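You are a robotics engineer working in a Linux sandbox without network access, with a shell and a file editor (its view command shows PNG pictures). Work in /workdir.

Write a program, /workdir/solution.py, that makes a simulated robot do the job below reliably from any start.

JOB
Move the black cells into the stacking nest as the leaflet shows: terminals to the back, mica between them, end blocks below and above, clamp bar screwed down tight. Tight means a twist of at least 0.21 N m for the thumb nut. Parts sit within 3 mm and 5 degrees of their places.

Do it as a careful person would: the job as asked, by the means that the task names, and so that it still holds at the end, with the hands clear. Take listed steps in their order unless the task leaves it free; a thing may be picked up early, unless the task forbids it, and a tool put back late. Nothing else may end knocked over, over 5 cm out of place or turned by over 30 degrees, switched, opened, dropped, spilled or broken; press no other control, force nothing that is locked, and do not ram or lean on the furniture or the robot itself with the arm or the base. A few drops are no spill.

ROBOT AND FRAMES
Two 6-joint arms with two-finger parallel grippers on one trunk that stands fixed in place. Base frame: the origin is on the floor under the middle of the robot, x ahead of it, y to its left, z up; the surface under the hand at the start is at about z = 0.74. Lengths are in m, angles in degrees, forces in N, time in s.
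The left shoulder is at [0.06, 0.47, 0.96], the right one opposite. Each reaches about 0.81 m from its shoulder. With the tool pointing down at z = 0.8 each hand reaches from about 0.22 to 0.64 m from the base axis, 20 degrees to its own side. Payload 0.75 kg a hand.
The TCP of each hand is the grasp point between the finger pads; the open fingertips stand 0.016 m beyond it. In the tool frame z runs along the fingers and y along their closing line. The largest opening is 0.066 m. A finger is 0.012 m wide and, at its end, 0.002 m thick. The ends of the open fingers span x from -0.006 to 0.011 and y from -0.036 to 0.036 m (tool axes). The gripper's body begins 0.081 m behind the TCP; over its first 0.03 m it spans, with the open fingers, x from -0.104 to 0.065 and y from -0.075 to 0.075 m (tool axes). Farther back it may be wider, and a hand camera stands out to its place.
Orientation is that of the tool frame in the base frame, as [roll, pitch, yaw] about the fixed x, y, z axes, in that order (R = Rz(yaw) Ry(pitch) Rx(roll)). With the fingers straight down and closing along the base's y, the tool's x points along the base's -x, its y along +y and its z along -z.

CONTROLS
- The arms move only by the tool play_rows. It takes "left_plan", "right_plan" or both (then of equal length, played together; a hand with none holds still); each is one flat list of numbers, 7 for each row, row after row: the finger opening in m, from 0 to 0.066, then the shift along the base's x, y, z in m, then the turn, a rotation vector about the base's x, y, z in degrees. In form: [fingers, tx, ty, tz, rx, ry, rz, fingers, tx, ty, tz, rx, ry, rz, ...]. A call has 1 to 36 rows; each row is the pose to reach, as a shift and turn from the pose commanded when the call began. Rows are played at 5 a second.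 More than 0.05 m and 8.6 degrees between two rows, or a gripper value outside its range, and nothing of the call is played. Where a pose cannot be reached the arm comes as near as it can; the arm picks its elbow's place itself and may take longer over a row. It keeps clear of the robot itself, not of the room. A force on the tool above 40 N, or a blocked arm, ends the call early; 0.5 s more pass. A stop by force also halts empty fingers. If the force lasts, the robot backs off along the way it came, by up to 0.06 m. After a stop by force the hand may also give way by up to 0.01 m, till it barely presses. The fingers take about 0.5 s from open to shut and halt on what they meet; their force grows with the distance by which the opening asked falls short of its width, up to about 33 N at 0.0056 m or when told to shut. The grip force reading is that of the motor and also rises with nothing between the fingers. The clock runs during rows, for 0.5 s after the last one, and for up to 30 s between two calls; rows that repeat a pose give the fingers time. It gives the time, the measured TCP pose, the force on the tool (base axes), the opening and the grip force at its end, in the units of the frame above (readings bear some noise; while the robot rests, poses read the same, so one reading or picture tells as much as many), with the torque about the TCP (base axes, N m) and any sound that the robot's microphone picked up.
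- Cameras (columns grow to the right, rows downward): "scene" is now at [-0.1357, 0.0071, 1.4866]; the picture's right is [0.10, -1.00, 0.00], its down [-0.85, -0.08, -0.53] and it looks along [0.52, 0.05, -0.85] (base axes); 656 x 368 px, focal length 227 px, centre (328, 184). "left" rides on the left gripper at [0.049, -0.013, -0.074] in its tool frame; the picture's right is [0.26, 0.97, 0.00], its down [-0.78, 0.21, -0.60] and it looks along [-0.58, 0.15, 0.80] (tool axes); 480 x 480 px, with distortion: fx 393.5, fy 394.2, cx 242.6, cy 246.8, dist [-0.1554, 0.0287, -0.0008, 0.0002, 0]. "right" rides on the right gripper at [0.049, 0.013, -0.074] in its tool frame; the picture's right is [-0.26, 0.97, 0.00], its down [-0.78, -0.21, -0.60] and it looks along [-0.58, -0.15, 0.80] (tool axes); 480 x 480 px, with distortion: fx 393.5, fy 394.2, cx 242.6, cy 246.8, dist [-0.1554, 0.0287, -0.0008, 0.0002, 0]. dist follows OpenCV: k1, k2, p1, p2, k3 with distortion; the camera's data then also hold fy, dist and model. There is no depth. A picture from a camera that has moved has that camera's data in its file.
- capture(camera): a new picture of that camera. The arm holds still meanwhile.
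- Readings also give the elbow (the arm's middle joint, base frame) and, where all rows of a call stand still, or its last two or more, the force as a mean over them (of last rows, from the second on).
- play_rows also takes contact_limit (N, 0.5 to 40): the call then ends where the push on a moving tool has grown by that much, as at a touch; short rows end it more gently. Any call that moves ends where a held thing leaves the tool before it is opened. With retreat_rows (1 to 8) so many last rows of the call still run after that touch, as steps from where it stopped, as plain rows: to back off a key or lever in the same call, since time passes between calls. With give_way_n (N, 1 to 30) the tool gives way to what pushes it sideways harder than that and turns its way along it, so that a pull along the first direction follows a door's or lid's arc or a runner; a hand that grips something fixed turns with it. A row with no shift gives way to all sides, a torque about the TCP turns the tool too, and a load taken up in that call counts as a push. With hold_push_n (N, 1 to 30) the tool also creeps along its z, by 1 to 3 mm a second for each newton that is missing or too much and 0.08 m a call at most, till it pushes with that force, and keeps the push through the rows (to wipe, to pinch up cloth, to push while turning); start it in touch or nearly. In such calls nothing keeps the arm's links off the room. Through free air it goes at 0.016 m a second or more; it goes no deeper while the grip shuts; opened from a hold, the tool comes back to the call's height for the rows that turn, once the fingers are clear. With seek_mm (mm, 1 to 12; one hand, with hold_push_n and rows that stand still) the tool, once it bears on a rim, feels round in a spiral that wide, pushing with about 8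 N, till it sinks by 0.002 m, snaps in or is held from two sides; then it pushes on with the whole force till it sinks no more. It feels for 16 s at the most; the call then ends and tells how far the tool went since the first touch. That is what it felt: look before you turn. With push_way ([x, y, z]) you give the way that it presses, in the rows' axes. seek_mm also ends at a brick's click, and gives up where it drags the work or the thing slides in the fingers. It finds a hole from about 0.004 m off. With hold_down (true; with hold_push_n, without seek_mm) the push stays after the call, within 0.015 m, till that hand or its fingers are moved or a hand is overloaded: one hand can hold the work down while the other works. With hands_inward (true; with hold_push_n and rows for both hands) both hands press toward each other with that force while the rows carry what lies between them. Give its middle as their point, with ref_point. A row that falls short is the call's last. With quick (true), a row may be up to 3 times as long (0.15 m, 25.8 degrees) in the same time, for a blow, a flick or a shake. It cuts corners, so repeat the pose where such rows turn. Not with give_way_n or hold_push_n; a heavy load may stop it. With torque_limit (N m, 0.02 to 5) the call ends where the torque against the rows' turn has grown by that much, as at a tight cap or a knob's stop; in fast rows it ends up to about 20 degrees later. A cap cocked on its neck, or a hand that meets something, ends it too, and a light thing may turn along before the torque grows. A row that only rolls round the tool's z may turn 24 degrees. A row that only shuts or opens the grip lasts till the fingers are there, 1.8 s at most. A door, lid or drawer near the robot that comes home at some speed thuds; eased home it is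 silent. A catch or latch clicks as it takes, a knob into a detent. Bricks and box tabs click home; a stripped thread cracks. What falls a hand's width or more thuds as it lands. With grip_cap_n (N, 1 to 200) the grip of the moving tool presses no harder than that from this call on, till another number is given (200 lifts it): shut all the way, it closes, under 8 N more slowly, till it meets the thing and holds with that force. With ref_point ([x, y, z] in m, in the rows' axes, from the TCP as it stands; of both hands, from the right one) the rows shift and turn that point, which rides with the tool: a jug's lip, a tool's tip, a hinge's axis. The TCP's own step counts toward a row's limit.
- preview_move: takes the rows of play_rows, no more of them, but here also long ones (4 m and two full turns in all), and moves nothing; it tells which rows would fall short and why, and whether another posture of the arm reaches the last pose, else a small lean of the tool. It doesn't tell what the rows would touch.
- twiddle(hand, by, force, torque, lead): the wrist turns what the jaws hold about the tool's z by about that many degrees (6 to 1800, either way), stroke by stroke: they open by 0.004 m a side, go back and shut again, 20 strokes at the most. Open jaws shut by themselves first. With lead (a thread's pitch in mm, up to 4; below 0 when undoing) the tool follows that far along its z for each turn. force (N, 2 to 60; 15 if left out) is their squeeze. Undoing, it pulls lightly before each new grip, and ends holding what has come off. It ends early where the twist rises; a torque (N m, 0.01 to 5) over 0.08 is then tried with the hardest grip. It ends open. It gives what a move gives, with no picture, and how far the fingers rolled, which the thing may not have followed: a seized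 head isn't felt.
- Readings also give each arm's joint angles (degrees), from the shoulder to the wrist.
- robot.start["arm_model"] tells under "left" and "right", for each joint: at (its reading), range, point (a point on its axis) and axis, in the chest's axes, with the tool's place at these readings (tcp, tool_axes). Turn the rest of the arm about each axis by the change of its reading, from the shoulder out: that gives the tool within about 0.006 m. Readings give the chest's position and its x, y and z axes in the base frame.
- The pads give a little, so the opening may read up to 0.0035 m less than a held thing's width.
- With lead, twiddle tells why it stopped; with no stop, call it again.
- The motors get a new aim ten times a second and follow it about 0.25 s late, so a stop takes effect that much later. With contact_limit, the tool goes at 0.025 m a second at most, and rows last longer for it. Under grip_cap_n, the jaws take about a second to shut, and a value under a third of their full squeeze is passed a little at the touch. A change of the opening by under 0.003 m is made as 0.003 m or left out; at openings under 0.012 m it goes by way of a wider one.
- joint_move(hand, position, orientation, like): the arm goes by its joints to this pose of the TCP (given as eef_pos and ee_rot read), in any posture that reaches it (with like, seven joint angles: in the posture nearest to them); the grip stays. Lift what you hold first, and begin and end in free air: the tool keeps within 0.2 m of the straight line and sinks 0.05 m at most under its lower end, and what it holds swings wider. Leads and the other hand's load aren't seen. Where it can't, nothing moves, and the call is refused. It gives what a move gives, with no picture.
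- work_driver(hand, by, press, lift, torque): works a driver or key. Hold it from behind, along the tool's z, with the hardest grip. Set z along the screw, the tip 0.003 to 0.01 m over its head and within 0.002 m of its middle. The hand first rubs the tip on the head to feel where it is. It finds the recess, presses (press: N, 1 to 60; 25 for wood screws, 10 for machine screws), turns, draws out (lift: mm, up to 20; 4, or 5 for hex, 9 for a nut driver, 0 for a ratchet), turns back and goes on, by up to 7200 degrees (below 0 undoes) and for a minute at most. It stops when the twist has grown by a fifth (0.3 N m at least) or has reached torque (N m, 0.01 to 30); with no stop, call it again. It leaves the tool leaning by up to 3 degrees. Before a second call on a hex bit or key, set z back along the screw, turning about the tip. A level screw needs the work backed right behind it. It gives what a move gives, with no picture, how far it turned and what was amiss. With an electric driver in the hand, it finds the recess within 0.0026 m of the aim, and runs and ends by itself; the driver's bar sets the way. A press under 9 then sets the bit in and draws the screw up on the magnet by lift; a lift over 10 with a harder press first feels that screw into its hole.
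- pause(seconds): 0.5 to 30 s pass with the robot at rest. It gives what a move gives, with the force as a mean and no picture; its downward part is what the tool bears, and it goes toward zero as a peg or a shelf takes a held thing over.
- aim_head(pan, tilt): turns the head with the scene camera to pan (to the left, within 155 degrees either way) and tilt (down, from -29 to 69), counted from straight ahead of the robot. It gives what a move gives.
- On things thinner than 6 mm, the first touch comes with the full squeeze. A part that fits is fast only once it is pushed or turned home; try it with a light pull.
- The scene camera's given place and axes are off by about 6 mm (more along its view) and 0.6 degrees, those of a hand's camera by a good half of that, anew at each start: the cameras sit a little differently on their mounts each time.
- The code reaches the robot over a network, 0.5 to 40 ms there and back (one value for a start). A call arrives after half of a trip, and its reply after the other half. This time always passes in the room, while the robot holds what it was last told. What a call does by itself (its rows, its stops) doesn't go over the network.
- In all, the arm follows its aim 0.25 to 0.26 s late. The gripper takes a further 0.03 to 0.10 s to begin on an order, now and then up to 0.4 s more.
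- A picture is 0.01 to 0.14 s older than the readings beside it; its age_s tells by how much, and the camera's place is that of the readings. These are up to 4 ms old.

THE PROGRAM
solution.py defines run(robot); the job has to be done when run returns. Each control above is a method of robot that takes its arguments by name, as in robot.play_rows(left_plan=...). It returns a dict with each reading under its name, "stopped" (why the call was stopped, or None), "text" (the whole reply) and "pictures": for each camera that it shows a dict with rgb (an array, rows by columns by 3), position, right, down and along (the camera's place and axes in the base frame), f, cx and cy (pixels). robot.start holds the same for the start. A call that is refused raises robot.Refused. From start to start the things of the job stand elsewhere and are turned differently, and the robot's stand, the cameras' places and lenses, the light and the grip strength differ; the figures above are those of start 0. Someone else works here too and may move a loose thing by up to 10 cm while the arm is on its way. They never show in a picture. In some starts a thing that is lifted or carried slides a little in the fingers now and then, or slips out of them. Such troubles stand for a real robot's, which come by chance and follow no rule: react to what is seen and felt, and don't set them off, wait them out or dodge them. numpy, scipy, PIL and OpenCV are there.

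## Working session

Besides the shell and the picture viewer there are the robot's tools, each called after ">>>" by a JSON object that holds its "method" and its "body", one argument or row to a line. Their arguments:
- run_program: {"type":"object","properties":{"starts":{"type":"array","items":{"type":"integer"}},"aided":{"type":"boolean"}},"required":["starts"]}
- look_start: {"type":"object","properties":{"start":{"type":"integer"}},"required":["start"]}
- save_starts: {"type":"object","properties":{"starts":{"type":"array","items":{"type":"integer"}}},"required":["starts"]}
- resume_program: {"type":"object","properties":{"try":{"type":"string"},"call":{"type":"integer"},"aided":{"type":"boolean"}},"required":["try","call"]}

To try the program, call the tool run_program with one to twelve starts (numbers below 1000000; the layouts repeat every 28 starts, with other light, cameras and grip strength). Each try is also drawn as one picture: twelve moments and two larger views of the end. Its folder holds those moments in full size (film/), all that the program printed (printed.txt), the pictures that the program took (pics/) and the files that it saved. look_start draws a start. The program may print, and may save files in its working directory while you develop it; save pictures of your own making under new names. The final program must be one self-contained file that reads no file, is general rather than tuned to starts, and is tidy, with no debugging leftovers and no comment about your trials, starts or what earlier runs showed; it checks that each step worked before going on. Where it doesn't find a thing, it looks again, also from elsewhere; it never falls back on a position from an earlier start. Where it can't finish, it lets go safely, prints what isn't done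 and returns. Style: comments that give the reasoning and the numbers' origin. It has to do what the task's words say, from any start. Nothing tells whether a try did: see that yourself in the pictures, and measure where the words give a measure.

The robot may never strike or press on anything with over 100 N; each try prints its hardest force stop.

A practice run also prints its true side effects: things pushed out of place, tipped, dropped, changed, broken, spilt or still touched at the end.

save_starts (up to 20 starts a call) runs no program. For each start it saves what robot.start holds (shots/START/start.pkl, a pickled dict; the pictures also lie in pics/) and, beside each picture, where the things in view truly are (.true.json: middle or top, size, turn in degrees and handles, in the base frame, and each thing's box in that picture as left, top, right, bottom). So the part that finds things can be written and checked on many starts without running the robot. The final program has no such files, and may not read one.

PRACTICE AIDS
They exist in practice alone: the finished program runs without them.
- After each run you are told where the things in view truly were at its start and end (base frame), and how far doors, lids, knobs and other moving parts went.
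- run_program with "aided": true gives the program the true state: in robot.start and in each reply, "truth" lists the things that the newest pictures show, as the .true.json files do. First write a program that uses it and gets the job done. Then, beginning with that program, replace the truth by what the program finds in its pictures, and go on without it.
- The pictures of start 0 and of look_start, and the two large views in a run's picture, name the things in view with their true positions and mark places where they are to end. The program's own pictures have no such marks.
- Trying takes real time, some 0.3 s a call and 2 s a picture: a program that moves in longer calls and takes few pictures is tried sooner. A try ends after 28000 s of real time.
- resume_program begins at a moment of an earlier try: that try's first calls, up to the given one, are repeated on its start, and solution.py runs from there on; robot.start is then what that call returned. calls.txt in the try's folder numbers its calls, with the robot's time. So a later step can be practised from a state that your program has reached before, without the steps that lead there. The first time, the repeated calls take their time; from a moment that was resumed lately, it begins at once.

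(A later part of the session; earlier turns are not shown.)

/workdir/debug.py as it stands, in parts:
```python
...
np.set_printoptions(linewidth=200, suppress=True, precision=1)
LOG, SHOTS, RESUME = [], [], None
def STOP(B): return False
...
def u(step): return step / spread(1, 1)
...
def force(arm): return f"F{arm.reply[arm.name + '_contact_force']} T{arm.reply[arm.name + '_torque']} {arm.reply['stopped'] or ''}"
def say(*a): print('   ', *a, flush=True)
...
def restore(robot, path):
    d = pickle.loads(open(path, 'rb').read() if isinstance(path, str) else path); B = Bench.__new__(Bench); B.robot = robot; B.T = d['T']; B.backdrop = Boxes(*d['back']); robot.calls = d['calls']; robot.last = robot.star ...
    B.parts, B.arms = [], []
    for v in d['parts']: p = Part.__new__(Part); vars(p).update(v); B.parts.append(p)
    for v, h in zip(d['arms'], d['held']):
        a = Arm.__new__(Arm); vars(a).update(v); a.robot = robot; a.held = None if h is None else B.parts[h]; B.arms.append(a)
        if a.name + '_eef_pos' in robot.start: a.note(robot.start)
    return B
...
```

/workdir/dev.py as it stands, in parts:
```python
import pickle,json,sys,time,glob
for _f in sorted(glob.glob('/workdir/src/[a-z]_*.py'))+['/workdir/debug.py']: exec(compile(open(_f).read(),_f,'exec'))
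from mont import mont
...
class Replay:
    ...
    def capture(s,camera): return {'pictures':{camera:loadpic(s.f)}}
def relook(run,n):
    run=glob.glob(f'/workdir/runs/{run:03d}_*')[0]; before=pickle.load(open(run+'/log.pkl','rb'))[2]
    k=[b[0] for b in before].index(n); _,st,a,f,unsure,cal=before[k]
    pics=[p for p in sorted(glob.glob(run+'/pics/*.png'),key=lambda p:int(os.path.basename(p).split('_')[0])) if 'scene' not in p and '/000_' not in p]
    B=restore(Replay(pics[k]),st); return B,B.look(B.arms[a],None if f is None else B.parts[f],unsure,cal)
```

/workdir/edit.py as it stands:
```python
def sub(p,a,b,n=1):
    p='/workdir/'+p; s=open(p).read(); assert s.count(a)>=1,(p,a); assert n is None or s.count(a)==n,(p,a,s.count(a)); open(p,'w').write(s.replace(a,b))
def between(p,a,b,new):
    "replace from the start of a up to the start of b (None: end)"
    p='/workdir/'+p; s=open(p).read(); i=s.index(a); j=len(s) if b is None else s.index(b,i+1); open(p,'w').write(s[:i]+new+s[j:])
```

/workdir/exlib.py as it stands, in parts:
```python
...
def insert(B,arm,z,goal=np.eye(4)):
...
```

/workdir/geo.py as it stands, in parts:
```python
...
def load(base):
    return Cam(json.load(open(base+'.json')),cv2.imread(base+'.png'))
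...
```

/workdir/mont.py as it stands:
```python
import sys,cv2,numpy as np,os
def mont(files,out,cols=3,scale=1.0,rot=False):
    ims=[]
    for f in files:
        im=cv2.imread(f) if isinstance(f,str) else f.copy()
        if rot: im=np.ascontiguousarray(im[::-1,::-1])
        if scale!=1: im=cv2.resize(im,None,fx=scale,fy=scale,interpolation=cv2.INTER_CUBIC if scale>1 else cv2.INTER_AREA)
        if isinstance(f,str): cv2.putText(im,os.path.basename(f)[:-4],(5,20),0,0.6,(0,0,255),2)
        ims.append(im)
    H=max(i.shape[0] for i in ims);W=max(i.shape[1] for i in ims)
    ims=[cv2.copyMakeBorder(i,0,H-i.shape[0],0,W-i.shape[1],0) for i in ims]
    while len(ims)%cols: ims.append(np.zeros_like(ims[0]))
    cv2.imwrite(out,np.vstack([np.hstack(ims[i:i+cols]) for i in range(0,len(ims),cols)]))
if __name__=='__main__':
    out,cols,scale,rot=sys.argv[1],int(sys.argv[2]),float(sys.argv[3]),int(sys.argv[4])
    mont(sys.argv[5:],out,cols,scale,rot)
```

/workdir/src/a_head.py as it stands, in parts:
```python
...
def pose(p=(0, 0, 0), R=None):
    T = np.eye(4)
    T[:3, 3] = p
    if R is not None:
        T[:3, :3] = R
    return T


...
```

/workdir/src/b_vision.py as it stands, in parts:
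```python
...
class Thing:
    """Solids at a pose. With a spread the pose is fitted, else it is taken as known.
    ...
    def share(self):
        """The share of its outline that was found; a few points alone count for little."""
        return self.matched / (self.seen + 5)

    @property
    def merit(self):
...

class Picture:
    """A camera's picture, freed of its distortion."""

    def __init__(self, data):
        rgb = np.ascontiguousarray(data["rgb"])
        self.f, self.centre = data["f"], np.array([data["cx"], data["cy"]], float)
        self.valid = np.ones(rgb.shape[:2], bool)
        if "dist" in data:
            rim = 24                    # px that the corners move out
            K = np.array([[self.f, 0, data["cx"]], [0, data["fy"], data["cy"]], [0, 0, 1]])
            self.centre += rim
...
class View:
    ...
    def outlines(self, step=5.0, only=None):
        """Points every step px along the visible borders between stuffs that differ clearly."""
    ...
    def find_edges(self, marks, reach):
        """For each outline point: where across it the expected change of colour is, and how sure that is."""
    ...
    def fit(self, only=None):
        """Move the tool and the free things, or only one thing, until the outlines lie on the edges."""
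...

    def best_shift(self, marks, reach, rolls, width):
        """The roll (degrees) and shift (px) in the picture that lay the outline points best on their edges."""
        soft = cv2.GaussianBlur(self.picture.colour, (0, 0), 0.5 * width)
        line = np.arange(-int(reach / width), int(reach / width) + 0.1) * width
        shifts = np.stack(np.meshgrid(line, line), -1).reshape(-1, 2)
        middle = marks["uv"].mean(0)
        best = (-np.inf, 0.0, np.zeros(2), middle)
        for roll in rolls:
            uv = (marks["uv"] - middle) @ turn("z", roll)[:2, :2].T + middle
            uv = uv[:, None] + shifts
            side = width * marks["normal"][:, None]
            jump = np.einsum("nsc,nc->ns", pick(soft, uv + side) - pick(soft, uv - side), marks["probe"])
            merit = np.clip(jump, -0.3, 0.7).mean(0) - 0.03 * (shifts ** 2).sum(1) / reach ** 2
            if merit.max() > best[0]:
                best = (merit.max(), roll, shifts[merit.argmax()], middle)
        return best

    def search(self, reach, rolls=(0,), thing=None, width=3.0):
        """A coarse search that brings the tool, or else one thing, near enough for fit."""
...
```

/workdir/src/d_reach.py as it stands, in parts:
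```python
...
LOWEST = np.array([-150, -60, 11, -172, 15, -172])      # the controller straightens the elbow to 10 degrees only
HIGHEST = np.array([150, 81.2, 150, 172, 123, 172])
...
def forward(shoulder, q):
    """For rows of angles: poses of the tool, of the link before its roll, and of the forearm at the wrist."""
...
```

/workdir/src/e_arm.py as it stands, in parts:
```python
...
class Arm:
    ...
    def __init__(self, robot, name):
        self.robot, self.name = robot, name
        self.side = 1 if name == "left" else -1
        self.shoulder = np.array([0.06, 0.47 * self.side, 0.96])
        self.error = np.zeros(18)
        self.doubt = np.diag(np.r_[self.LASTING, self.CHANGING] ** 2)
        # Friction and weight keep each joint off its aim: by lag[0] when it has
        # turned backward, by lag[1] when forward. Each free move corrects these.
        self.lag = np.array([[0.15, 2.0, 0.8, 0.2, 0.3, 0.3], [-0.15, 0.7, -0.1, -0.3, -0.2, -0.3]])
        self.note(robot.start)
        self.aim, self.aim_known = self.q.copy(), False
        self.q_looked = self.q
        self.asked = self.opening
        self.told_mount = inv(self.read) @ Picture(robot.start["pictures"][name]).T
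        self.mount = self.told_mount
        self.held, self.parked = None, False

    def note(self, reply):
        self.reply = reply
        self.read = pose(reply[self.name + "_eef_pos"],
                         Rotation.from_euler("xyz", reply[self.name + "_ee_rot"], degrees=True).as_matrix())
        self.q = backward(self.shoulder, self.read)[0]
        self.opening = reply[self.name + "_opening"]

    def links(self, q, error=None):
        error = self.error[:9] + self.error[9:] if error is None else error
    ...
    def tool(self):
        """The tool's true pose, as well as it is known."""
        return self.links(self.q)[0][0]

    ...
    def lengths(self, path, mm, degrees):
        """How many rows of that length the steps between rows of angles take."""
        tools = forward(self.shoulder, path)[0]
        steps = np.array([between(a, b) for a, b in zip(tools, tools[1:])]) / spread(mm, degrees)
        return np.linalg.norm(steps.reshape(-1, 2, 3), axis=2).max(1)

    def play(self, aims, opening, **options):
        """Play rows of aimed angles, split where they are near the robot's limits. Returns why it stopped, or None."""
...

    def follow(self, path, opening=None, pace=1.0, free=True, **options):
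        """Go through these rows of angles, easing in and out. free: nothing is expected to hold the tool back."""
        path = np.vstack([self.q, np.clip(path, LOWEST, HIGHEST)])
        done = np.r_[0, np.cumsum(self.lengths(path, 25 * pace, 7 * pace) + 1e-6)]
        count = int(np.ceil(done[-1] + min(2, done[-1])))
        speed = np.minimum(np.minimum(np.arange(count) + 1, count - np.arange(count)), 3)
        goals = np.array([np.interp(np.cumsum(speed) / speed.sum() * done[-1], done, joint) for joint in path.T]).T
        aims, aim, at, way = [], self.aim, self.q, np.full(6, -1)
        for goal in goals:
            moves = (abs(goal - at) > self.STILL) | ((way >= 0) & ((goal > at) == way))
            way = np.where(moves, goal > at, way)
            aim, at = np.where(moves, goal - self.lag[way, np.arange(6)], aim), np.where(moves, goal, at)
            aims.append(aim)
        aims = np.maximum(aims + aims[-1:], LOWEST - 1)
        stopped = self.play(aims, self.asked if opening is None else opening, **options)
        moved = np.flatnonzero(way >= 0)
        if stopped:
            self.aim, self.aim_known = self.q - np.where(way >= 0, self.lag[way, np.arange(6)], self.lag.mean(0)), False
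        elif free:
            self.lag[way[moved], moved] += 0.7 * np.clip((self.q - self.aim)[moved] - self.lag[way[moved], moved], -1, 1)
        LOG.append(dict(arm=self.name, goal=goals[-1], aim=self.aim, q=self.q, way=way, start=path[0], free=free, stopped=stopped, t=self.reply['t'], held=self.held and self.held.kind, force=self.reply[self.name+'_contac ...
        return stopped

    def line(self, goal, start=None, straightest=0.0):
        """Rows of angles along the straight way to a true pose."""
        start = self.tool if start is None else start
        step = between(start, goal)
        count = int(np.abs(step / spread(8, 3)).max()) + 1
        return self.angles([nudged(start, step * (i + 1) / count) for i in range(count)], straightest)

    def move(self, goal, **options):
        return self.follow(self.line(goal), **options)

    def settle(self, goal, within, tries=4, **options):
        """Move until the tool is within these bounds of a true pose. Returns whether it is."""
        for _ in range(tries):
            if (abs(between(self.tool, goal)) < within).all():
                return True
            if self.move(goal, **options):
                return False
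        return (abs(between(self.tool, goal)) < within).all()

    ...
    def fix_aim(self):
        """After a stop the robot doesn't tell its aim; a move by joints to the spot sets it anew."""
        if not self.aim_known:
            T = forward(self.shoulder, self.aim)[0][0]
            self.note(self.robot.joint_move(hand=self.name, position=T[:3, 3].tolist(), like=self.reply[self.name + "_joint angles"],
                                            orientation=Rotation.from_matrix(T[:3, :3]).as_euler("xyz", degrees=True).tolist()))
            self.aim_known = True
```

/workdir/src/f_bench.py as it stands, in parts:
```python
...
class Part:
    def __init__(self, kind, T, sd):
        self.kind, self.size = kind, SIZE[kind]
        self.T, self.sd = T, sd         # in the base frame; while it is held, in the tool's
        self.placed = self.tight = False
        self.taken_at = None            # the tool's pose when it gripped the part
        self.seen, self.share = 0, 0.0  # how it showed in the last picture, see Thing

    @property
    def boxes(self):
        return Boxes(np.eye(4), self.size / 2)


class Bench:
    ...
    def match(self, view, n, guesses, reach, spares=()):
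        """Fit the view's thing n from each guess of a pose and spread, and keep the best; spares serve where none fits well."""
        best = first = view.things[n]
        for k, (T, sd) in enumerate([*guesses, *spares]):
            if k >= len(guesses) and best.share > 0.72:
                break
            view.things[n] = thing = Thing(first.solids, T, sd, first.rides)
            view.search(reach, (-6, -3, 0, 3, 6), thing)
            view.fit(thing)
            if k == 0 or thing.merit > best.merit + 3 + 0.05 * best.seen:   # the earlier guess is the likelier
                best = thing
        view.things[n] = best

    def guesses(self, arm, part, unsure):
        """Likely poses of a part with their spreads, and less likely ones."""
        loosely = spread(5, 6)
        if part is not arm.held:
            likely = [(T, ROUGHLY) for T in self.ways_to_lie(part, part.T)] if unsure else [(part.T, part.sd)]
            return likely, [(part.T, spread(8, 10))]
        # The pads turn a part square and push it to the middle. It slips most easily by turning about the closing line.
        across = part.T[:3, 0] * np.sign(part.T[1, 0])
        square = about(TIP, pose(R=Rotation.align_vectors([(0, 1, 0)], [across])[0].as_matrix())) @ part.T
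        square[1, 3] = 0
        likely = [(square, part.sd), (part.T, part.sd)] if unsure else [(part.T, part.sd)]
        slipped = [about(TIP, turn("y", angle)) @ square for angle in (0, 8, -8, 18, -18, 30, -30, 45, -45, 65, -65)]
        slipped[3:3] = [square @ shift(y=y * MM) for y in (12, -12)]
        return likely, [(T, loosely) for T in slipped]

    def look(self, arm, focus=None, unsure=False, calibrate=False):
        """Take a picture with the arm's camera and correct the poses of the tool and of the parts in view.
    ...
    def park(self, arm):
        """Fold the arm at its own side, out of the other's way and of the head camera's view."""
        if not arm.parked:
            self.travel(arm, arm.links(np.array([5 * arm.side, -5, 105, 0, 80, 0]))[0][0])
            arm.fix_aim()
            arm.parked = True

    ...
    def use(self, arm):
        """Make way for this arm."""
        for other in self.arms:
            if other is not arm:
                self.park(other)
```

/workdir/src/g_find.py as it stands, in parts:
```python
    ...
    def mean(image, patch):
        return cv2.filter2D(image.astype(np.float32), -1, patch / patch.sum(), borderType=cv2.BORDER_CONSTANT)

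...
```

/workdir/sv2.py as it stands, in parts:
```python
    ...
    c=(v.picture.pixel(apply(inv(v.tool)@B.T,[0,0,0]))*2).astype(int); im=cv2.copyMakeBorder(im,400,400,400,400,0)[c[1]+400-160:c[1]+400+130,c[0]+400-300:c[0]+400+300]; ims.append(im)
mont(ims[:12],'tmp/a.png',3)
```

>>> {"method": "resume_program", "body": {
  "try": "017_start26",
  "call": 27
}}

```text
start 26: the program ran to its end; ended at 86 s after 13 calls; force stops 3, the hardest at 46 N; side effects: none; picture: runs/021_start26/film.png
truly, at the start (base frame, m): end block middle [0.4, -0.118, 0.756], turned -76.0 degrees; black cell middle [0.435, 0.307, 0.763], turned -90.0 degrees; mica strip middle [0.362, -0.289, 0.751], turned -87.0 degrees; black cell middle [0.521, 0.307, 0.763], turned 90.0 degrees; mica strip middle [0.475, -0.11, 0.751], turned -91.0 degrees; black cell middle [0.615, 0.307, 0.763], turned -90.0 degrees; mica strip middle [0.475, -0.285, 0.751], turned -90.0 degrees; black cell middle [0.435, 0.48, 0.763], turned -90.0 degrees; mica strip middle [0.561, -0.105, 0.751], turned -94.0 degrees; black cell middle [0.525, 0.48, 0.763], turned -90.0 degrees; mica strip middle [0.568, -0.283, 0.751], turned -80.0 degrees; black cell middle [0.611, 0.48, 0.763], turned 90.0 degrees; end block middle [0.643, -0.105, 0.756], turned -94.0 degrees; clamp bar middle [0.416, 0.09, 0.746], turned -87.0 degrees; thumb nut middle [0.355, 0.176, 0.749], turned -144.0 degrees; thumb nut middle [0.649, 0.123, 0.749], turned -93.0 degrees
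truly, at the end (base frame, m): end block middle [0.4, -0.118, 0.756], turned -76.0 degrees; black cell middle [0.435, 0.307, 0.763], turned -90.0 degrees; mica strip middle [0.362, -0.289, 0.751], turned -87.0 degrees; black cell middle [0.521, 0.307, 0.763], turned 90.0 degrees; mica strip middle [0.475, -0.11, 0.751], turned -91.0 degrees; black cell middle [0.615, 0.307, 0.763], turned -90.0 degrees; mica strip middle [0.475, -0.285, 0.751], turned -90.0 degrees; black cell middle [0.435, 0.48, 0.763], turned -90.0 degrees; mica strip middle [0.561, -0.105, 0.751], turned -94.0 degrees; mica strip middle [0.568, -0.283, 0.751], turned -80.0 degrees; end block middle [0.643, -0.105, 0.756], turned -94.0 degrees; clamp bar middle [0.416, 0.09, 0.746], turned -87.0 degrees; thumb nut middle [0.355, 0.176, 0.749], turned -144.0 degrees; thumb nut middle [0.649, 0.123, 0.749], turned -93.0 degrees; stack leaflet middle [0.839, 0.177, 0.873], turned -103.0 degrees; blue cell middle [0.445, -0.61, 0.797], turned 90.0 degrees
[[ 0.05  1.51  0.38  0.1  -0.06  0.41]
 [-0.3   0.51 -0.37  0.33 -0.03  0.21]]
start aim [-35.5  76.7  32.4  26.3  42.8 -44.2] q-aim [ 0.3   0.64  0.17 -0.08  0.23  0.17] F[-2.5, 3.4, 1.6] T[-0.02, 0.08, 0.0]  [115.4, 28.9, 22.0]
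up1 aim [-35.47  76.    32.45  26.07  43.35 -43.88] q-aim [ 0.22  1.3   0.28  0.11 -0.38  0.32] F[6.4, -3.5, -2.5] T[0.1, 0.19, -0.03]  [114.7, 28.6, 21.5]
up2 aim [-35.43  75.3   32.5   25.83  43.9  -43.57] q-aim [ 0.15  2.06  0.03  0.15 -0.49  0.42] F[16.0, -9.1, -10.0] T[0.33, 0.36, 0.02]  [114.0, 28.7, 21.2]
up3 aim [-35.4   74.6   32.55  25.6   44.45 -43.25] q-aim [ 0.21  2.62  0.18 -0.02 -1.38  0.54] F[5.9, -4.0, -1.6] T[0.08, 0.2, 0.09] stopped in row 2 (left hand): the force on the tool passed its [114.2, 28.4, 21.7]
down aim [-35.5  76.7  32.4  26.3  42.8 -44.2] q-aim [ 0.34  0.91  0.04 -0.3   0.33  0.43] F[-0.4, 1.7, 1.2] T[-0.01, 0.08, -0.05]  [114.9, 29.5, 19.4]
only j2 aim [-35.5  72.7  32.4  26.3  42.8 -44.2] q-aim [ 0.25  2.34  0.35 -0.34  0.01  0.26] F[3.2, -2.8, -3.2] T[-0.06, -0.05, -0.04]  [120.5, 23.8, 48.5]
down aim [-35.5  76.7  32.4  26.3  42.8 -44.2] q-aim [0.12 0.32 0.45 0.24 0.07 0.05] F[-0.8, 1.8, 3.1] T[0.16, 0.35, 0.05]  [115.0, 27.3, 24.5]
j2+j5 aim [-35.5  72.7  32.4  26.3  45.8 -44.2] q-aim [ 0.16  4.27  0.29 -0.19 -2.42  0.64] F[6.6, -2.5, -3.2] T[0.16, 0.23, 0.07] stopped in row 5 (left hand): the force on the tool passed it [114.4, 27.9, 25.0]
down aim [-35.5  76.7  32.4  26.3  42.8 -44.2] q-aim [ 0.24  0.6   0.41 -0.02 -0.1   0.11] F[3.1, -2.1, 1.1] T[0.1, 0.2, 0.06]  [115.0, 28.1, 21.5]
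all aim [-35.3  72.5  32.7  24.9  46.1 -42.3] q-aim [ 0.02  4.8   0.04  0.4  -3.09  0.44] F[21.7, -13.6, -7.0] T[0.51, 0.87, 0.12] stopped in row 5 (left hand): the force on the tool passed  [113.0, 27.0, 20.5]
```

```bash
cd /workdir; cat > an11.py <<'E'
from dev import *
np.set_printoptions(precision=2)
import matplotlib; matplotlib.use('Agg'); import matplotlib.pyplot as plt
fig,ax=plt.subplots(2,3,figsize=(15,8))
def levers(q):
    q=np.atleast_2d(q); tool,link,fore=forward(np.zeros(3),q); rad=np.c_[np.cos(np.radians(q[:,0])),np.sin(np.radians(q[:,0])),0*q[:,0]]
    return np.c_[np.sin(np.radians(q[:,1])),np.sin(np.radians(q[:,1]+q[:,2])),(tool[:,:3,2]*rad).sum(1)]
for f in sorted(glob.glob('runs/017_*/log.pkl')):
    L=pickle.load(open(f,'rb'))[0]
    for name in('left','right'):
        A=[l for l in L if l['arm']==name and l['free'] and not l['stopped'] and l['held'] in(None,'mica','nut')]
        if len(A)<30: continue
        for j in(1,2):
          for w in(0,1):
            S=[l for l in A if l['way'][j]==w and abs(l['q'][j]-l['start'][j])>1.0 and (l['q'][j]>l['start'][j])==w]
            if len(S)<8: continue
            q=np.array([l['q'] for l in S]); y=np.array([(l['q']-l['aim'])[j] for l in S]); X=levers(q)
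            g=X@((1,0.62,0.2) if j==1 else (0,1,0.32))
            c=np.polyfit(g,y,1); print(f[5:16],name,j,w,len(S),'mean %.2f sd %.2f'%(y.mean(),y.std()),'fit',c,'res %.2f'%(y-np.polyval(c,g)).std())
            ax[j-1,w].plot(g,y,'.',label=f[9:16]+name[0])
        for j in (0,3,4,5):
            print('   j',j,[ '%.2f+-%.2f'%(np.mean(v),np.std(v)) for w in(0,1) for v in [[(l['q']-l['aim'])[j] for l in A if l['way'][j]==w and abs(l['q'][j]-l['start'][j])>1.0 and (l['q'][j]>l['start'][j])==w]]],end='')
        print()
ax[0,0].legend(); plt.savefig('tmp/a.png',dpi=70)
E
python3 an11.py
```

```text
Traceback (most recent call last):
  File "/workdir/an11.py", line 3, in <module>
    import matplotlib; matplotlib.use('Agg'); import matplotlib.pyplot as plt
    ^^^^^^^^^^^^^^^^^
ModuleNotFoundError: No module named 'matplotlib'
```

```bash
cd /workdir; grep -h -B4 "caught" runs/017_start3/printed.txt | grep -E "caught|lower" | cut -c1-110 | awk 'NR%3==0' | head -50
```

```text
    caught [-0.3 -0.9  4.6  0.9 -0.3  0.2]
    caught [ 0.2 -1.8  3.3 -0.2 -0.2  0. ]
    caught [ 0.4 -1.1  4.6  1.7 -0.4 -0.1]
    caught [ 0.1 -2.   2.1 -0.9 -0.   0. ]
    caught [ 0.3 -2.1  2.7 -0.5 -0.  -0.2]
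    caught [-0.3 -2.   4.6  0.1 -0.2 -0. ]
    caught [-0.3 -2.1  4.5 -0.  -0.1 -0.1]
    caught [-0.5 -1.7  5.6  0.   0.  -0.2]
    caught [ 0.3 -2.2  3.1 -0.1 -0.2 -0.1]
    caught [ 0.4 -2.1  2.9 -0.6 -0.4 -0.2]
      lower [-0.6 -0.4 15.   1.   0.6  0.2] F[-6.9, -14.5, 17.2] T[-0.15, 0.65, 0.7] 
      lower [ 3.1 -1.3 76.5  1.6 -0.8 -0.1] F[-7.0, -8.9, 3.6] T[0.19, -0.12, -0.28] stopped in row 7 (right h
    caught [ 1.3 -0.7  7.7  0.7 -0.4  0. ]
    caught [ 1.2 -1.2  6.7 -1.7 -0.2 -0.5]
    caught [ 0.2 -2.3  5.2 -3.1  0.7 -1.2]
      lower [ 2.9 -0.7  9.5  0.6 -0.2 -0.5] F[-6.8, -7.7, 7.4] T[0.16, 0.0, 0.07] 
      lower [ 2.7 -0.5  9.   0.6 -0.7 -0.1] F[-2.7, -6.7, 11.1] T[0.04, -0.1, -0.03] 
      lower [ 3.1 -0.4  7.3  0.8 -0.3 -0.2] F[-5.5, -8.1, 9.2] T[0.15, -0.13, -0.07] 
      lower [ 1.9 -0.   4.4  0.4 -0.5 -0. ] F[-1.5, -3.5, 3.1] T[-0.12, 0.18, 0.17] 
      lower [ 2.3  0.3  3.9  0.4 -0.4 -0.4] F[3.5, 4.8, 1.9] T[-0.03, -0.01, 0.0] 
      lower [  0.9  -3.5 -11.2  -0.9  -0.1   0.4] F[1.1, 0.1, 2.3] T[-0.19, 0.12, 0.31] 
    caught [ 0.3 -0.8  0.  -6.3  0.  -0.9]
      lower [ 0.1  0.6  0.2  0.4 -0.7  0.7] F[-0.5, -0.5, 2.4] T[-0.09, -0.01, 0.24] 
      lower [ 0.6  1.1 16.1  0.4 -0.7  0.8] F[6.9, 4.7, -1.3] T[-0.06, 0.05, 0.1] stopped in row 7 (right hand
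      lower [ 1.7 -0.5 14.5  1.  -0.8 -0. ] F[-6.4, -4.8, -1.2] T[0.08, -0.03, -0.04] 
    caught [-0.8 -2.2  3.5 -5.5 -0.  -0.8]
      lower [ 0.4  0.8  8.3  0.7 -1.1  0.3] F[2.7, 2.6, 2.2] T[-0.18, 0.03, 0.36] 
      lower [ 1.  -1.3  0.1 -0.  -0.7  0.4] F[0.5, 0.3, 2.3] T[-0.12, 0.08, 0.24] 
    caught [ -3.6 -13.8  -0.1  -4.7   0.7  -3.9]
      lower [ 0.4  2.1 13.4  0.6 -2.1  0.5] F[-0.7, -7.7, 1.6] T[0.05, -0.06, 0.04] 
      lower [ 0.2  2.2 14.   0.7 -2.6  1.1] F[1.7, -0.9, 0.1] T[-0.09, -0.1, 0.13] 
      lower [ 0.4  1.1  7.4  0.7 -0.9  0. ] F[0.1, 0.1, 3.1] T[-0.2, -0.03, 0.22] 
    caught [-0.8 -0.1  1.1 -0.3 -1.   0.1]
      lower [-1.1  0.7 -2.2 -0.2 -0.2  0.3] F[1.5, 0.6, 0.6] T[-0.13, 0.04, 0.06] 
      lower [ 0.1  0.9  1.3  0.4 -0.2  0. ] F[-0.4, -1.5, 2.3] T[0.0, 0.05, 0.11] 
      lower [-0.1  2.3  6.6  0.7 -0.4  0.1] F[-2.1, -0.8, 0.2] T[-0.12, -0.06, -0.06] 
      lower [ 0.2  2.8  6.   0.7 -0.2  0.2] F[-2.4, 0.1, 1.5] T[-0.13, 0.01, -0.04] 
      lower [ 0.7  2.7  5.5  0.7 -0.5  0.1] F[0.2, 2.0, 1.8] T[-0.13, 0.02, 0.04] 
      lower [ 0.7  2.1  5.3  0.6 -0.5  0.2] F[-1.0, -0.1, 2.8] T[0.18, 0.02, 0.08] 
      lower [ 1.2  3.   3.8  0.6 -0.2 -0.2] F[-2.1, -0.7, 0.8] T[-0.14, 0.03, -0.02] 
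      lower [ 0.6  3.5  3.8  0.4 -0.4  0.2] F[1.8, 2.4, 0.8] T[-0.11, 0.08, 0.05] 
      lower [-0.5  3.3  3.   0.5 -0.1 -0.3] F[0.4, 2.2, 1.3] T[-0.07, 0.09, -0.02] 
      lower [-0.4  3.1  3.7  0.6 -0.1 -0.5] F[1.7, 4.2, 2.2] T[-0.08, 0.02, -0.05] 
      lower [-0.5  3.3  3.8  0.5 -0.1 -0.4] F[1.5, 2.9, 3.3] T[-0.11, 0.09, -0.08] 
      lower [ 0.1  0.8  5.5  0.4 -0.5  0.1] F[1.4, 1.6, -0.3] T[-0.12, 0.0, 0.1] 
      lower [-0.5  2.2  2.1  0.6 -0.3  0.2] F[-2.1, -0.4, 2.7] T[-0.15, -0.09, 0.03] 
      lower [ 0.7  0.4  3.8  0.4 -0.6  0.2] F[-3.0, -3.0, 1.1] T[-0.11, -0.09, -0.04] 
      lower [ 0.6  0.9  4.3  0.9 -0.  -0.2] F[2.4, 3.3, 3.6] T[0.03, -0.06, -0.13] 
    caught [-0.2  0.7  4.  -1.5 -0.  -0.4]
```

```bash
cd /workdir; python3 - <<'E'
s=open('an11.py').read()
s=s.replace("import matplotlib; matplotlib.use('Agg'); import matplotlib.pyplot as plt\nfig,ax=plt.subplots(2,3,figsize=(15,8))","im=np.full((800,1000,3),255,np.uint8); cols=itertools.cycle([(255,0,0),(0,0,255),(0,150,0),(0,0,0),(200,0,200),(0,160,220),(160,160,0)])")
s=s.replace("        if len(A)<30: continue","        if len(A)<30: continue\n        col=next(cols)")
s=s.replace("            ax[j-1,w].plot(g,y,'.',label=f[9:16]+name[0])","            for a,b in zip(g,y): cv2.circle(im,(int(w*500+60+a*230),int((j-1)*400+300-b*90)),2,col,-1)")
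s=s.replace("ax[0,0].legend(); plt.savefig('tmp/a.png',dpi=70)","for j in(0,1):\n  for b in(-1,0,1,2,3): cv2.line(im,(0,j*400+300-b*90),(1000,j*400+300-b*90),(0,0,0) if b==0 else (200,200,200))\ncv2.imwrite('tmp/a.png',im)")
open('an11.py','w').write(s)
E
python3 an11.py
```

```text
017_start0/ left 1 0 76 mean 1.76 sd 0.34 fit [1.14 1.07] res 0.31
017_start0/ left 1 1 109 mean 0.85 sd 0.33 fit [ 0.72 -0.  ] res 0.30
017_start0/ left 2 0 109 mean 0.73 sd 0.44 fit [-0.89  1.59] res 0.44
017_start0/ left 2 1 75 mean 0.19 sd 0.24 fit [ 1.23 -0.99] res 0.24
   j 0 ['0.43+-0.18', '0.20+-0.18']   j 3 ['-0.03+-0.44', '-0.26+-0.31']   j 4 ['0.02+-0.32', '-0.15+-0.24']   j 5 ['0.47+-0.22', '0.19+-0.28']
017_start0/ right 1 0 60 mean 0.98 sd 0.68 fit [0.06 0.94] res 0.68
017_start0/ right 1 1 76 mean 0.03 sd 0.88 fit [-0.67  0.88] res 0.87
017_start0/ right 2 0 77 mean 1.00 sd 0.69 fit [ 1.46 -0.43] res 0.64
017_start0/ right 2 1 86 mean -0.00 sd 0.55 fit [ 0.08 -0.08] res 0.55
   j 0 ['0.17+-0.34', '-0.05+-0.31']   j 3 ['0.13+-0.40', '-0.13+-0.43']   j 4 ['0.35+-0.82', '-0.23+-0.31']   j 5 ['-0.06+-0.56', '-0.22+-0.50']
017_start13 left 1 0 29 mean 1.46 sd 0.55 fit [1.28 0.24] res 0.26
017_start13 left 1 1 56 mean 0.30 sd 0.29 fit [0.15 0.1 ] res 0.29
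017_start13 left 2 0 52 mean 0.87 sd 0.51 fit [-0.27  1.14] res 0.50
017_start13 left 2 1 45 mean 0.14 sd 0.43 fit [ 0.53 -0.36] res 0.42
   j 0 ['0.12+-0.13', '-0.15+-0.19']   j 3 ['0.20+-0.24', '-0.18+-0.16']   j 4 ['0.10+-0.37', '-0.08+-0.32']   j 5 ['0.19+-0.25', '-0.07+-0.30']
017_start13 right 1 0 17 mean 1.28 sd 0.65 fit [1.64 0.06] res 0.22
017_start13 right 1 1 32 mean 0.37 sd 0.34 fit [ 0.58 -0.38] res 0.29
017_start13 right 2 0 31 mean 0.76 sd 0.52 fit [0.27 0.5 ] res 0.51
017_start13 right 2 1 28 mean -0.01 sd 0.55 fit [ 0.46 -0.44] res 0.54
   j 0 ['0.10+-0.26', '-0.02+-0.15']   j 3 ['0.08+-0.40', '-0.41+-0.33']   j 4 ['0.21+-0.47', '-0.08+-0.33']   j 5 ['0.23+-0.43', '0.01+-0.52']
017_start3/ left 1 0 49 mean 1.59 sd 0.59 fit [1.22 0.42] res 0.31
017_start3/ left 1 1 55 mean 0.49 sd 0.31 fit [0.15 0.31] res 0.31
017_start3/ left 2 0 46 mean 0.79 sd 0.44 fit [ 1.23 -0.4 ] res 0.42
017_start3/ left 2 1 59 mean -0.04 sd 0.34 fit [ 0.66 -0.65] res 0.33
   j 0 ['0.15+-0.16', '-0.28+-0.22']   j 3 ['0.22+-0.39', '-0.09+-0.30']   j 4 ['0.15+-0.31', '-0.24+-0.26']   j 5 ['0.15+-0.41', '-0.05+-0.50']
017_start3/ right 1 0 53 mean 1.44 sd 0.85 fit [1.09 0.34] res 0.69
017_start3/ right 1 1 119 mean 0.33 sd 0.75 fit [ 0.87 -0.88] res 0.72
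017_start3/ right 2 0 112 mean 0.50 sd 0.85 fit [-0.95  1.48] res 0.84
017_start3/ right 2 1 86 mean -0.01 sd 0.65 fit [-0.54  0.52] res 0.64
   j 0 ['0.09+-0.19', '-0.16+-0.19']   j 3 ['-0.02+-0.40', '-0.40+-0.42']   j 4 ['0.34+-0.54', '0.00+-0.54']   j 5 ['0.33+-0.63', '-0.03+-0.55']
```

View /workdir/tmp/a.png

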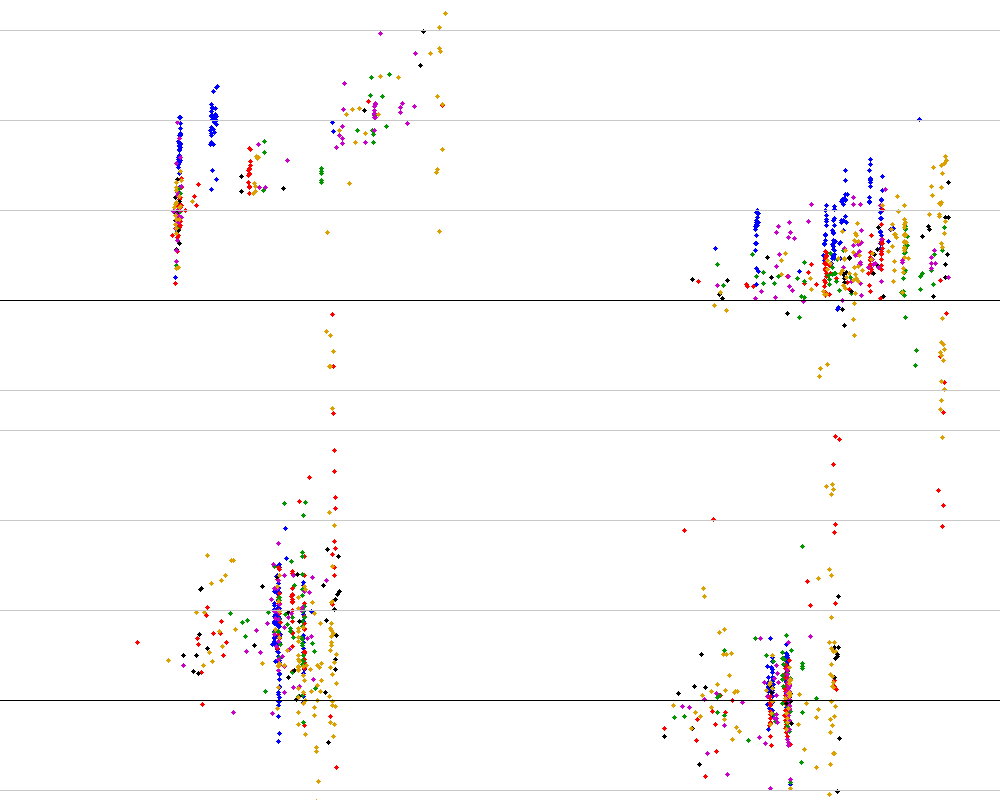

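```bash
cd /workdir; cat pl2.py; cat >> an11.py <<'E'
print('held effect')
for kinds in ((None,),('mica','nut'),('cell',),('block',),('bar',)):
  out=[]
  for j in (1,2,4):
    for w in (0,1):
      v=[]
      for f in sorted(glob.glob('runs/017_*/log.pkl')):
        L=pickle.load(open(f,'rb'))[0]
        for name in('left','right'):
            A=[l for l in L if l['arm']==name]; ok=True; S=[]
            for l in A:
                if l['stopped']: ok=False
                if abs(l['goal']-[5*(1 if name=='left' else -1),-5,105,0,80,0]).max()<1: ok=True; continue
                if ok and l['free'] and l['way'][j]==w and abs(l['q'][j]-l['start'][j])>0.7 and (l['q'][j]>l['start'][j])==w: S.append(l)
            r=lambda l:(l['q']-l['aim'])[j]-(j==1)*(1.25,0.3)[w]*(levers(l['q'])@(1,0.62,0.2))[0]
            base=np.median([r(l) for l in S if l['held'] is None] or [0])
            v+=[r(l)-base*(kinds!=(None,)) for l in S if l['held'] in kinds]
      out.append('j%d w%d n%d %.2f+-%.2f'%(j,w,len(v),np.median(v) if v else 0,np.std(v) if v else 0))
  print(kinds,' | '.join(out))
E
python3 an11.py | sed -n '/held effect/,$p'
```

```text
from dev import *
for n in map(int,sys.argv[1:]):
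    B=truebench(n); print('== start',n,B.T[:2,3].round(2).tolist()); z=NEST_FLOOR; t0=time.time(); legs=0
    for i,kind in enumerate(STACK+['bar','nut','nut']):
        if kind=='nut': seat=B.T@shift(0,STUD_Y*(1 if i==14 else -1),0.174)
        else: seat=B.T@shift(z=z+SIZE[kind][2]/2); z+=SIZE[kind][2]
        if not B.loose(kind): print('none',kind); continue
        P=Plan(B,kind,seat); line=f'{i:2d} {kind:5s}'
        for k in range(4):
            cost,part,arm,tool=P.choose(B.loose(kind),B.arms)
            if part is None: line+=' NO WAY'; part=B.loose(kind)[0]; break
            legs+=1; tool=reach_for(B,arm,part,part.T,tool[None])[1][0]; G=(inv(part.T)@tool)[None]
            line+=f' [{cost:.1f}] {arm.name[0]} at{(apply(inv(B.T),part.T[:3,3])[:2]*1000).round().astype(int)} {describe(part.T,tool)} s{arm.angles(tool)[0,1]:.0f}'
            c,rel=P.to_seat(arm,G); c2,tl=P.to_spot(arm,part,G) if c[0]>LIFT else ([np.inf],None)
            if c[0]<=c2[0]:
                line+=f' -> seat c{c[0]:.1f} drop{(rel[0][2,3]-seat[2,3])*1000:.0f} tilt{np.degrees(np.arcsin(rel[0][2,0])):.0f} b{arm.angles(rel[0]@G[0])[0,2]:.0f}'; break
            part.T=B.resting(part,tl[0]@inv(G[0])); line+=' -> spot'
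        part.T,part.placed=seat,True
        print(line)
    print('legs',legs,'time',round(time.time()-t0))
held effect
(None,) j1 w0 n145 0.44+-0.40 | j1 w1 n396 0.11+-0.36 | j2 w0 n349 0.73+-0.47 | j2 w1 n188 0.02+-0.36 | j4 w0 n261 0.11+-0.31 | j4 w1 n304 -0.18+-0.27
('mica', 'nut') j1 w0 n18 0.21+-0.55 | j1 w1 n33 0.25+-0.41 | j2 w0 n52 0.07+-0.74 | j2 w1 n53 0.16+-0.68 | j4 w0 n56 0.26+-0.60 | j4 w1 n32 0.23+-0.48
('cell',) j1 w0 n4 0.69+-0.31 | j1 w1 n16 0.34+-0.32 | j2 w0 n5 -0.24+-0.48 | j2 w1 n6 -0.09+-0.32 | j4 w0 n10 0.12+-0.26 | j4 w1 n4 0.33+-0.10
('block',) j1 w0 n6 0.28+-0.60 | j1 w1 n15 0.50+-0.48 | j2 w0 n17 0.21+-0.90 | j2 w1 n31 0.05+-0.54 | j4 w0 n22 0.05+-0.27 | j4 w1 n20 0.22+-0.32
('bar',) j1 w0 n2 0.28+-0.05 | j1 w1 n0 0.00+-0.00 | j2 w0 n0 0.00+-0.00 | j2 w1 n1 -0.25+-0.00 | j4 w0 n3 0.09+-0.13 | j4 w1 n0 0.00+-0.00
```

```bash
cd /workdir; cp -r src tmp/src_017; cat > tmp/ed1.py <<'E'
import sys; sys.path.insert(0,'/workdir')
from edit import *
f='src/e_arm.py'
between(f,"        # Friction and weight keep each joint","        self.q_looked = self.q\n",'''        # Friction and weight keep each joint off its aim: in row 0 when it has turned backward,
        # in row 1 when forward. These are learnt: slowly for all postures, quickly for the present one.
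        self.usual_lag = np.array([[0.15, 0.45, 0.75, 0.15, 0.15, 0.2], [-0.15, 0.1, 0.0, -0.2, -0.2, -0.1]])
        self.local_lag = np.zeros((2, 6))
        self.note(robot.start)
        self.anchor(np.full(6, -1))
''')
between(f,"    def follow(self","    def line(self",'''    def lag(self, q, way):
        """Each joint's lag at these angles, after turning backward (0), forward (1) or in an unknown way (-1)."""
        tool = forward(self.shoulder, q * (0, 1, 1, 1, 1, 1))[0][0]
        load = np.sin(np.radians(q[1])) + 0.62 * np.sin(np.radians(q[1] + q[2])) + 0.2 * tool[0, 2]
        lags = self.usual_lag + self.local_lag
        lags[:, 1] += np.array([1.25, 0.3]) * load      # the shoulder's friction grows with the arm's leverage
        return np.where(way < 0, lags.mean(0), lags[way, np.arange(6)])

    def follow(self, path, opening=None, pace=1.0, free=True, **options):
        """Go through these rows of angles, easing in and out. free: nothing is expected to hold the tool back."""
        path = np.vstack([self.q, np.clip(path, LOWEST, HIGHEST)])
        done = np.r_[0, np.cumsum(self.lengths(path, 25 * pace, 7 * pace) + 1e-6)]
        count = int(np.ceil(done[-1] + min(2, done[-1])))
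        speed = np.minimum(np.minimum(np.arange(count) + 1, count - np.arange(count)), 3)
        goals = np.array([np.interp(np.cumsum(speed) / speed.sum() * done[-1], done, joint) for joint in path.T]).T
        self.local_lag *= np.exp(-(abs(np.diff(path, axis=0)).sum(0) / 5) ** 2)
        aims, aim, at, way = [], self.aim, self.q, np.full(6, -1)
        for goal in goals:
            moves = (abs(goal - at) > self.STILL) | ((way >= 0) & ((goal > at) == way))
            way = np.where(moves, goal > at, way)
            aim, at = np.where(moves, goal - self.lag(goal, way), aim), np.where(moves, goal, at)
            aims.append(aim)
        aims = np.maximum(aims + aims[-1:], LOWEST - 1)
        stopped = self.play(aims, self.asked if opening is None else opening, **options)
        LOG.append(dict(arm=self.name, goal=goals[-1], aim=self.aim, q=self.q, way=way, start=path[0], free=free, stopped=stopped, t=self.reply['t'], held=self.held and self.held.kind, force=self.reply[self.name+'_contact_force']))  # DEV
        if stopped:
            say('STOP', force(self))  # DEV
            self.anchor(way)
        elif free or self.borne < 6:
            moved = np.flatnonzero(way >= 0)
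            surprise = np.clip(self.q - self.aim - self.lag(self.q, way), -1, 1)[moved]
            self.usual_lag[way[moved], moved] += 0.2 * surprise * free
            self.local_lag[way[moved], moved] += 0.5 * surprise
        return stopped

    def anchor(self, way):
        """At the start and after a stop the robot's aim isn't known; a move by joints to the very spot sets it."""
        self.aim = self.q - self.lag(self.q, way)
        T = forward(self.shoulder, self.aim)[0][0]
        self.note(self.robot.joint_move(hand=self.name, position=T[:3, 3].tolist(), like=self.reply[self.name + "_joint angles"],
                                        orientation=Rotation.from_matrix(T[:3, :3]).as_euler("xyz", degrees=True).tolist()))

''')
between(f,"    def settle(self",None,'''    def settle(self, goal, within, **options):
        """Move, up to three times, until the tool is within these bounds of a true pose. Returns why it stopped, or None."""
        for _ in range(3):
            stopped = (abs(between(self.tool, goal)) > within).any() and self.move(goal, **options)
            if stopped:
                return stopped
        return None

    def fingers(self, opening, rows=2):
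        if self.play(np.array([self.aim] * rows), opening):
            self.anchor(np.full(6, -1))
''')
sub(f,'''        self.opening = reply[self.name + "_opening"]
''','''        self.opening = reply[self.name + "_opening"]
        self.borne = reply[self.name + "_contact_force"][2]     # how hard something holds the tool up
''')
sub('src/f_bench.py',"            arm.fix_aim()\n","")
E
python3 tmp/ed1.py; grep -n "fix_aim\|settle\|grip_cap" src/*.py; grep -n "refus" -i runs/*/printed.txt | head -5
```

```text
src/e_arm.py:146:    def settle(self, goal, within, **options):
src/h_handle.py:21:        arm.settle(goal, spread([0.7, 0.7, 3.5], [0.8, 0.8, 0.5]), 3, opening=opening)
src/h_handle.py:60:    arm.fingers(0.0, 4, grip_cap_n=14 if part.kind == "mica" else 200)
src/h_handle.py:86:    arm.fingers(min(0.066, arm.opening + 10 * MM), 3, grip_cap_n=200)
src/i_screw.py:53:        arm.settle(tools(0), spread([1.2, 1.2, 2.2], 2), 3, pace=0.5)
src/i_screw.py:54:        check(arm.reply["stopped"] or arm.fingers(0.0, 3, grip_cap_n=200), "gripping a nut")
src/i_screw.py:70:        arm.fix_aim()
src/j_job.py:80:            arm.fingers(max(arm.opening + 10 * MM, 40 * MM), 3, grip_cap_n=200)
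src/j_job.py:82:            arm.fix_aim()
runs/013_start26/printed.txt:26:    raise Refused(got["refused"])
runs/013_start26/printed.txt:27:Refused: 0.0661 is not a number from 0 to 0.066
```

```bash
cd /workdir; cat > tmp/ed2.py <<'E'
import sys; sys.path.insert(0,'/workdir')
from edit import *
f='src/e_arm.py'
between(f,"        self.aim = self.q - self.lag(self.q, way)\n","    def line(self",'''        self.aim = np.clip(self.q - self.lag(self.q, way), LOWEST, HIGHEST)
        T = forward(self.shoulder, self.aim)[0][0]
        try:
            self.note(self.robot.joint_move(hand=self.name, position=T[:3, 3].tolist(), like=self.reply[self.name + "_joint angles"],
                                            orientation=Rotation.from_matrix(T[:3, :3]).as_euler("xyz", degrees=True).tolist()))
        except self.robot.Refused:      # then the aim is about where the arm stopped
            self.aim = self.q

''')
f='src/b_vision.py'
between(f,"    @property\n    def merit","\n\nclass Picture","")
sub(f,'''        return self.matched / (self.seen + 5)

''','''        return self.matched / (self.seen + 5)
''')
sub(f,'''    def best_shift(self''','''    def merit(self, thing):
        """What speaks for a thing's pose: the outline points on an edge less the others, also of what it hides or bares."""
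        marks = self.outlines()
        if not len(marks["uv"]):
            return 0
        target, sure = self.find_edges(marks, max(round(4 * self.picture.scale), 2))
        near = np.where(marks["thing"] == self.things.index(thing), 1.5, max(3 * self.picture.scale, 1.5))
        return np.where((np.linalg.norm(target - marks["uv"], axis=1) < near) & (sure > 0.15), 1, -1).sum()

    def best_shift(self''')
f='src/f_bench.py'
between(f,"        best = first = view.things[n]","    def guesses(",'''        best, most = view.things[n], -np.inf
        for k, (T, sd) in enumerate([*guesses, *spares]):
            if k >= len(guesses) and best.share > 0.72:
                break
            view.things[n] = thing = Thing(best.solids, T, sd, best.rides)
            view.search(reach, (-6, -3, 0, 3, 6), thing)
            view.fit(thing)
            merit = view.merit(thing)
            say('     guess', k, thing.matched, thing.seen, merit, u(between(guesses[0][0], thing.T))) if VERBOSE else 0  # DEV
            if merit > most + 3 + 0.05 * best.seen:     # the earlier guess is the likelier
                best, most = thing, merit
        view.things[n] = best

''')
sub('debug.py',"LOG, SHOTS, RESUME = [], [], None","LOG, SHOTS, RESUME, VERBOSE = [], [], None, False")
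between('dev.py',"def relook(",None,'''def relook(run,n):
    run=glob.glob(f'/workdir/runs/{run}*')[0]; before=pickle.load(open(run+'/log.pkl','rb'))[2]
    k=[b[0] for b in before].index(n); _,st,a,f,unsure,cal=before[k]
    pics=[p for p in sorted(glob.glob(run+'/pics/*.png'),key=lambda p:int(os.path.basename(p).split('_')[0])) if 'scene' not in p and '/000_' not in p]
    B=restore(Replay(pics[k]),st); return B,B.look(B.arms[a],None if f is None else B.parts[f],unsure,cal)
''')
E
python3 tmp/ed2.py; python3 - <<'E'
import re,glob
for f in sorted(glob.glob('/workdir/runs/017_*/printed.txt')):
    last=None;out=[]
    for l in open(f):
        m=re.match(r'\s*look(\d+)',l)
        if m: n=int(m[1]); ll=l.strip()
        if l.strip().startswith('opening'): last=None
        m=re.match(r'\s*held lean(-?[\d.]+)',l)
        if m:
            v=float(m[1])
            if last is not None and abs(v-last)>12: out.append((n,last,v))
            last=v
    print(f,out)
E
```

```text
/workdir/runs/017_start0/printed.txt [(10, 36.6, 97.6), (23, 38.9, 78.0), (35, 36.2, 97.5), (47, 38.0, 97.5)]
/workdir/runs/017_start13/printed.txt [(116, 23.9, 36.8), (171, 43.5, 78.3)]
/workdir/runs/017_start26/printed.txt []
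/workdir/runs/017_start3/printed.txt [(293, -16.4, -32.8), (362, 39.0, 97.8)]
```

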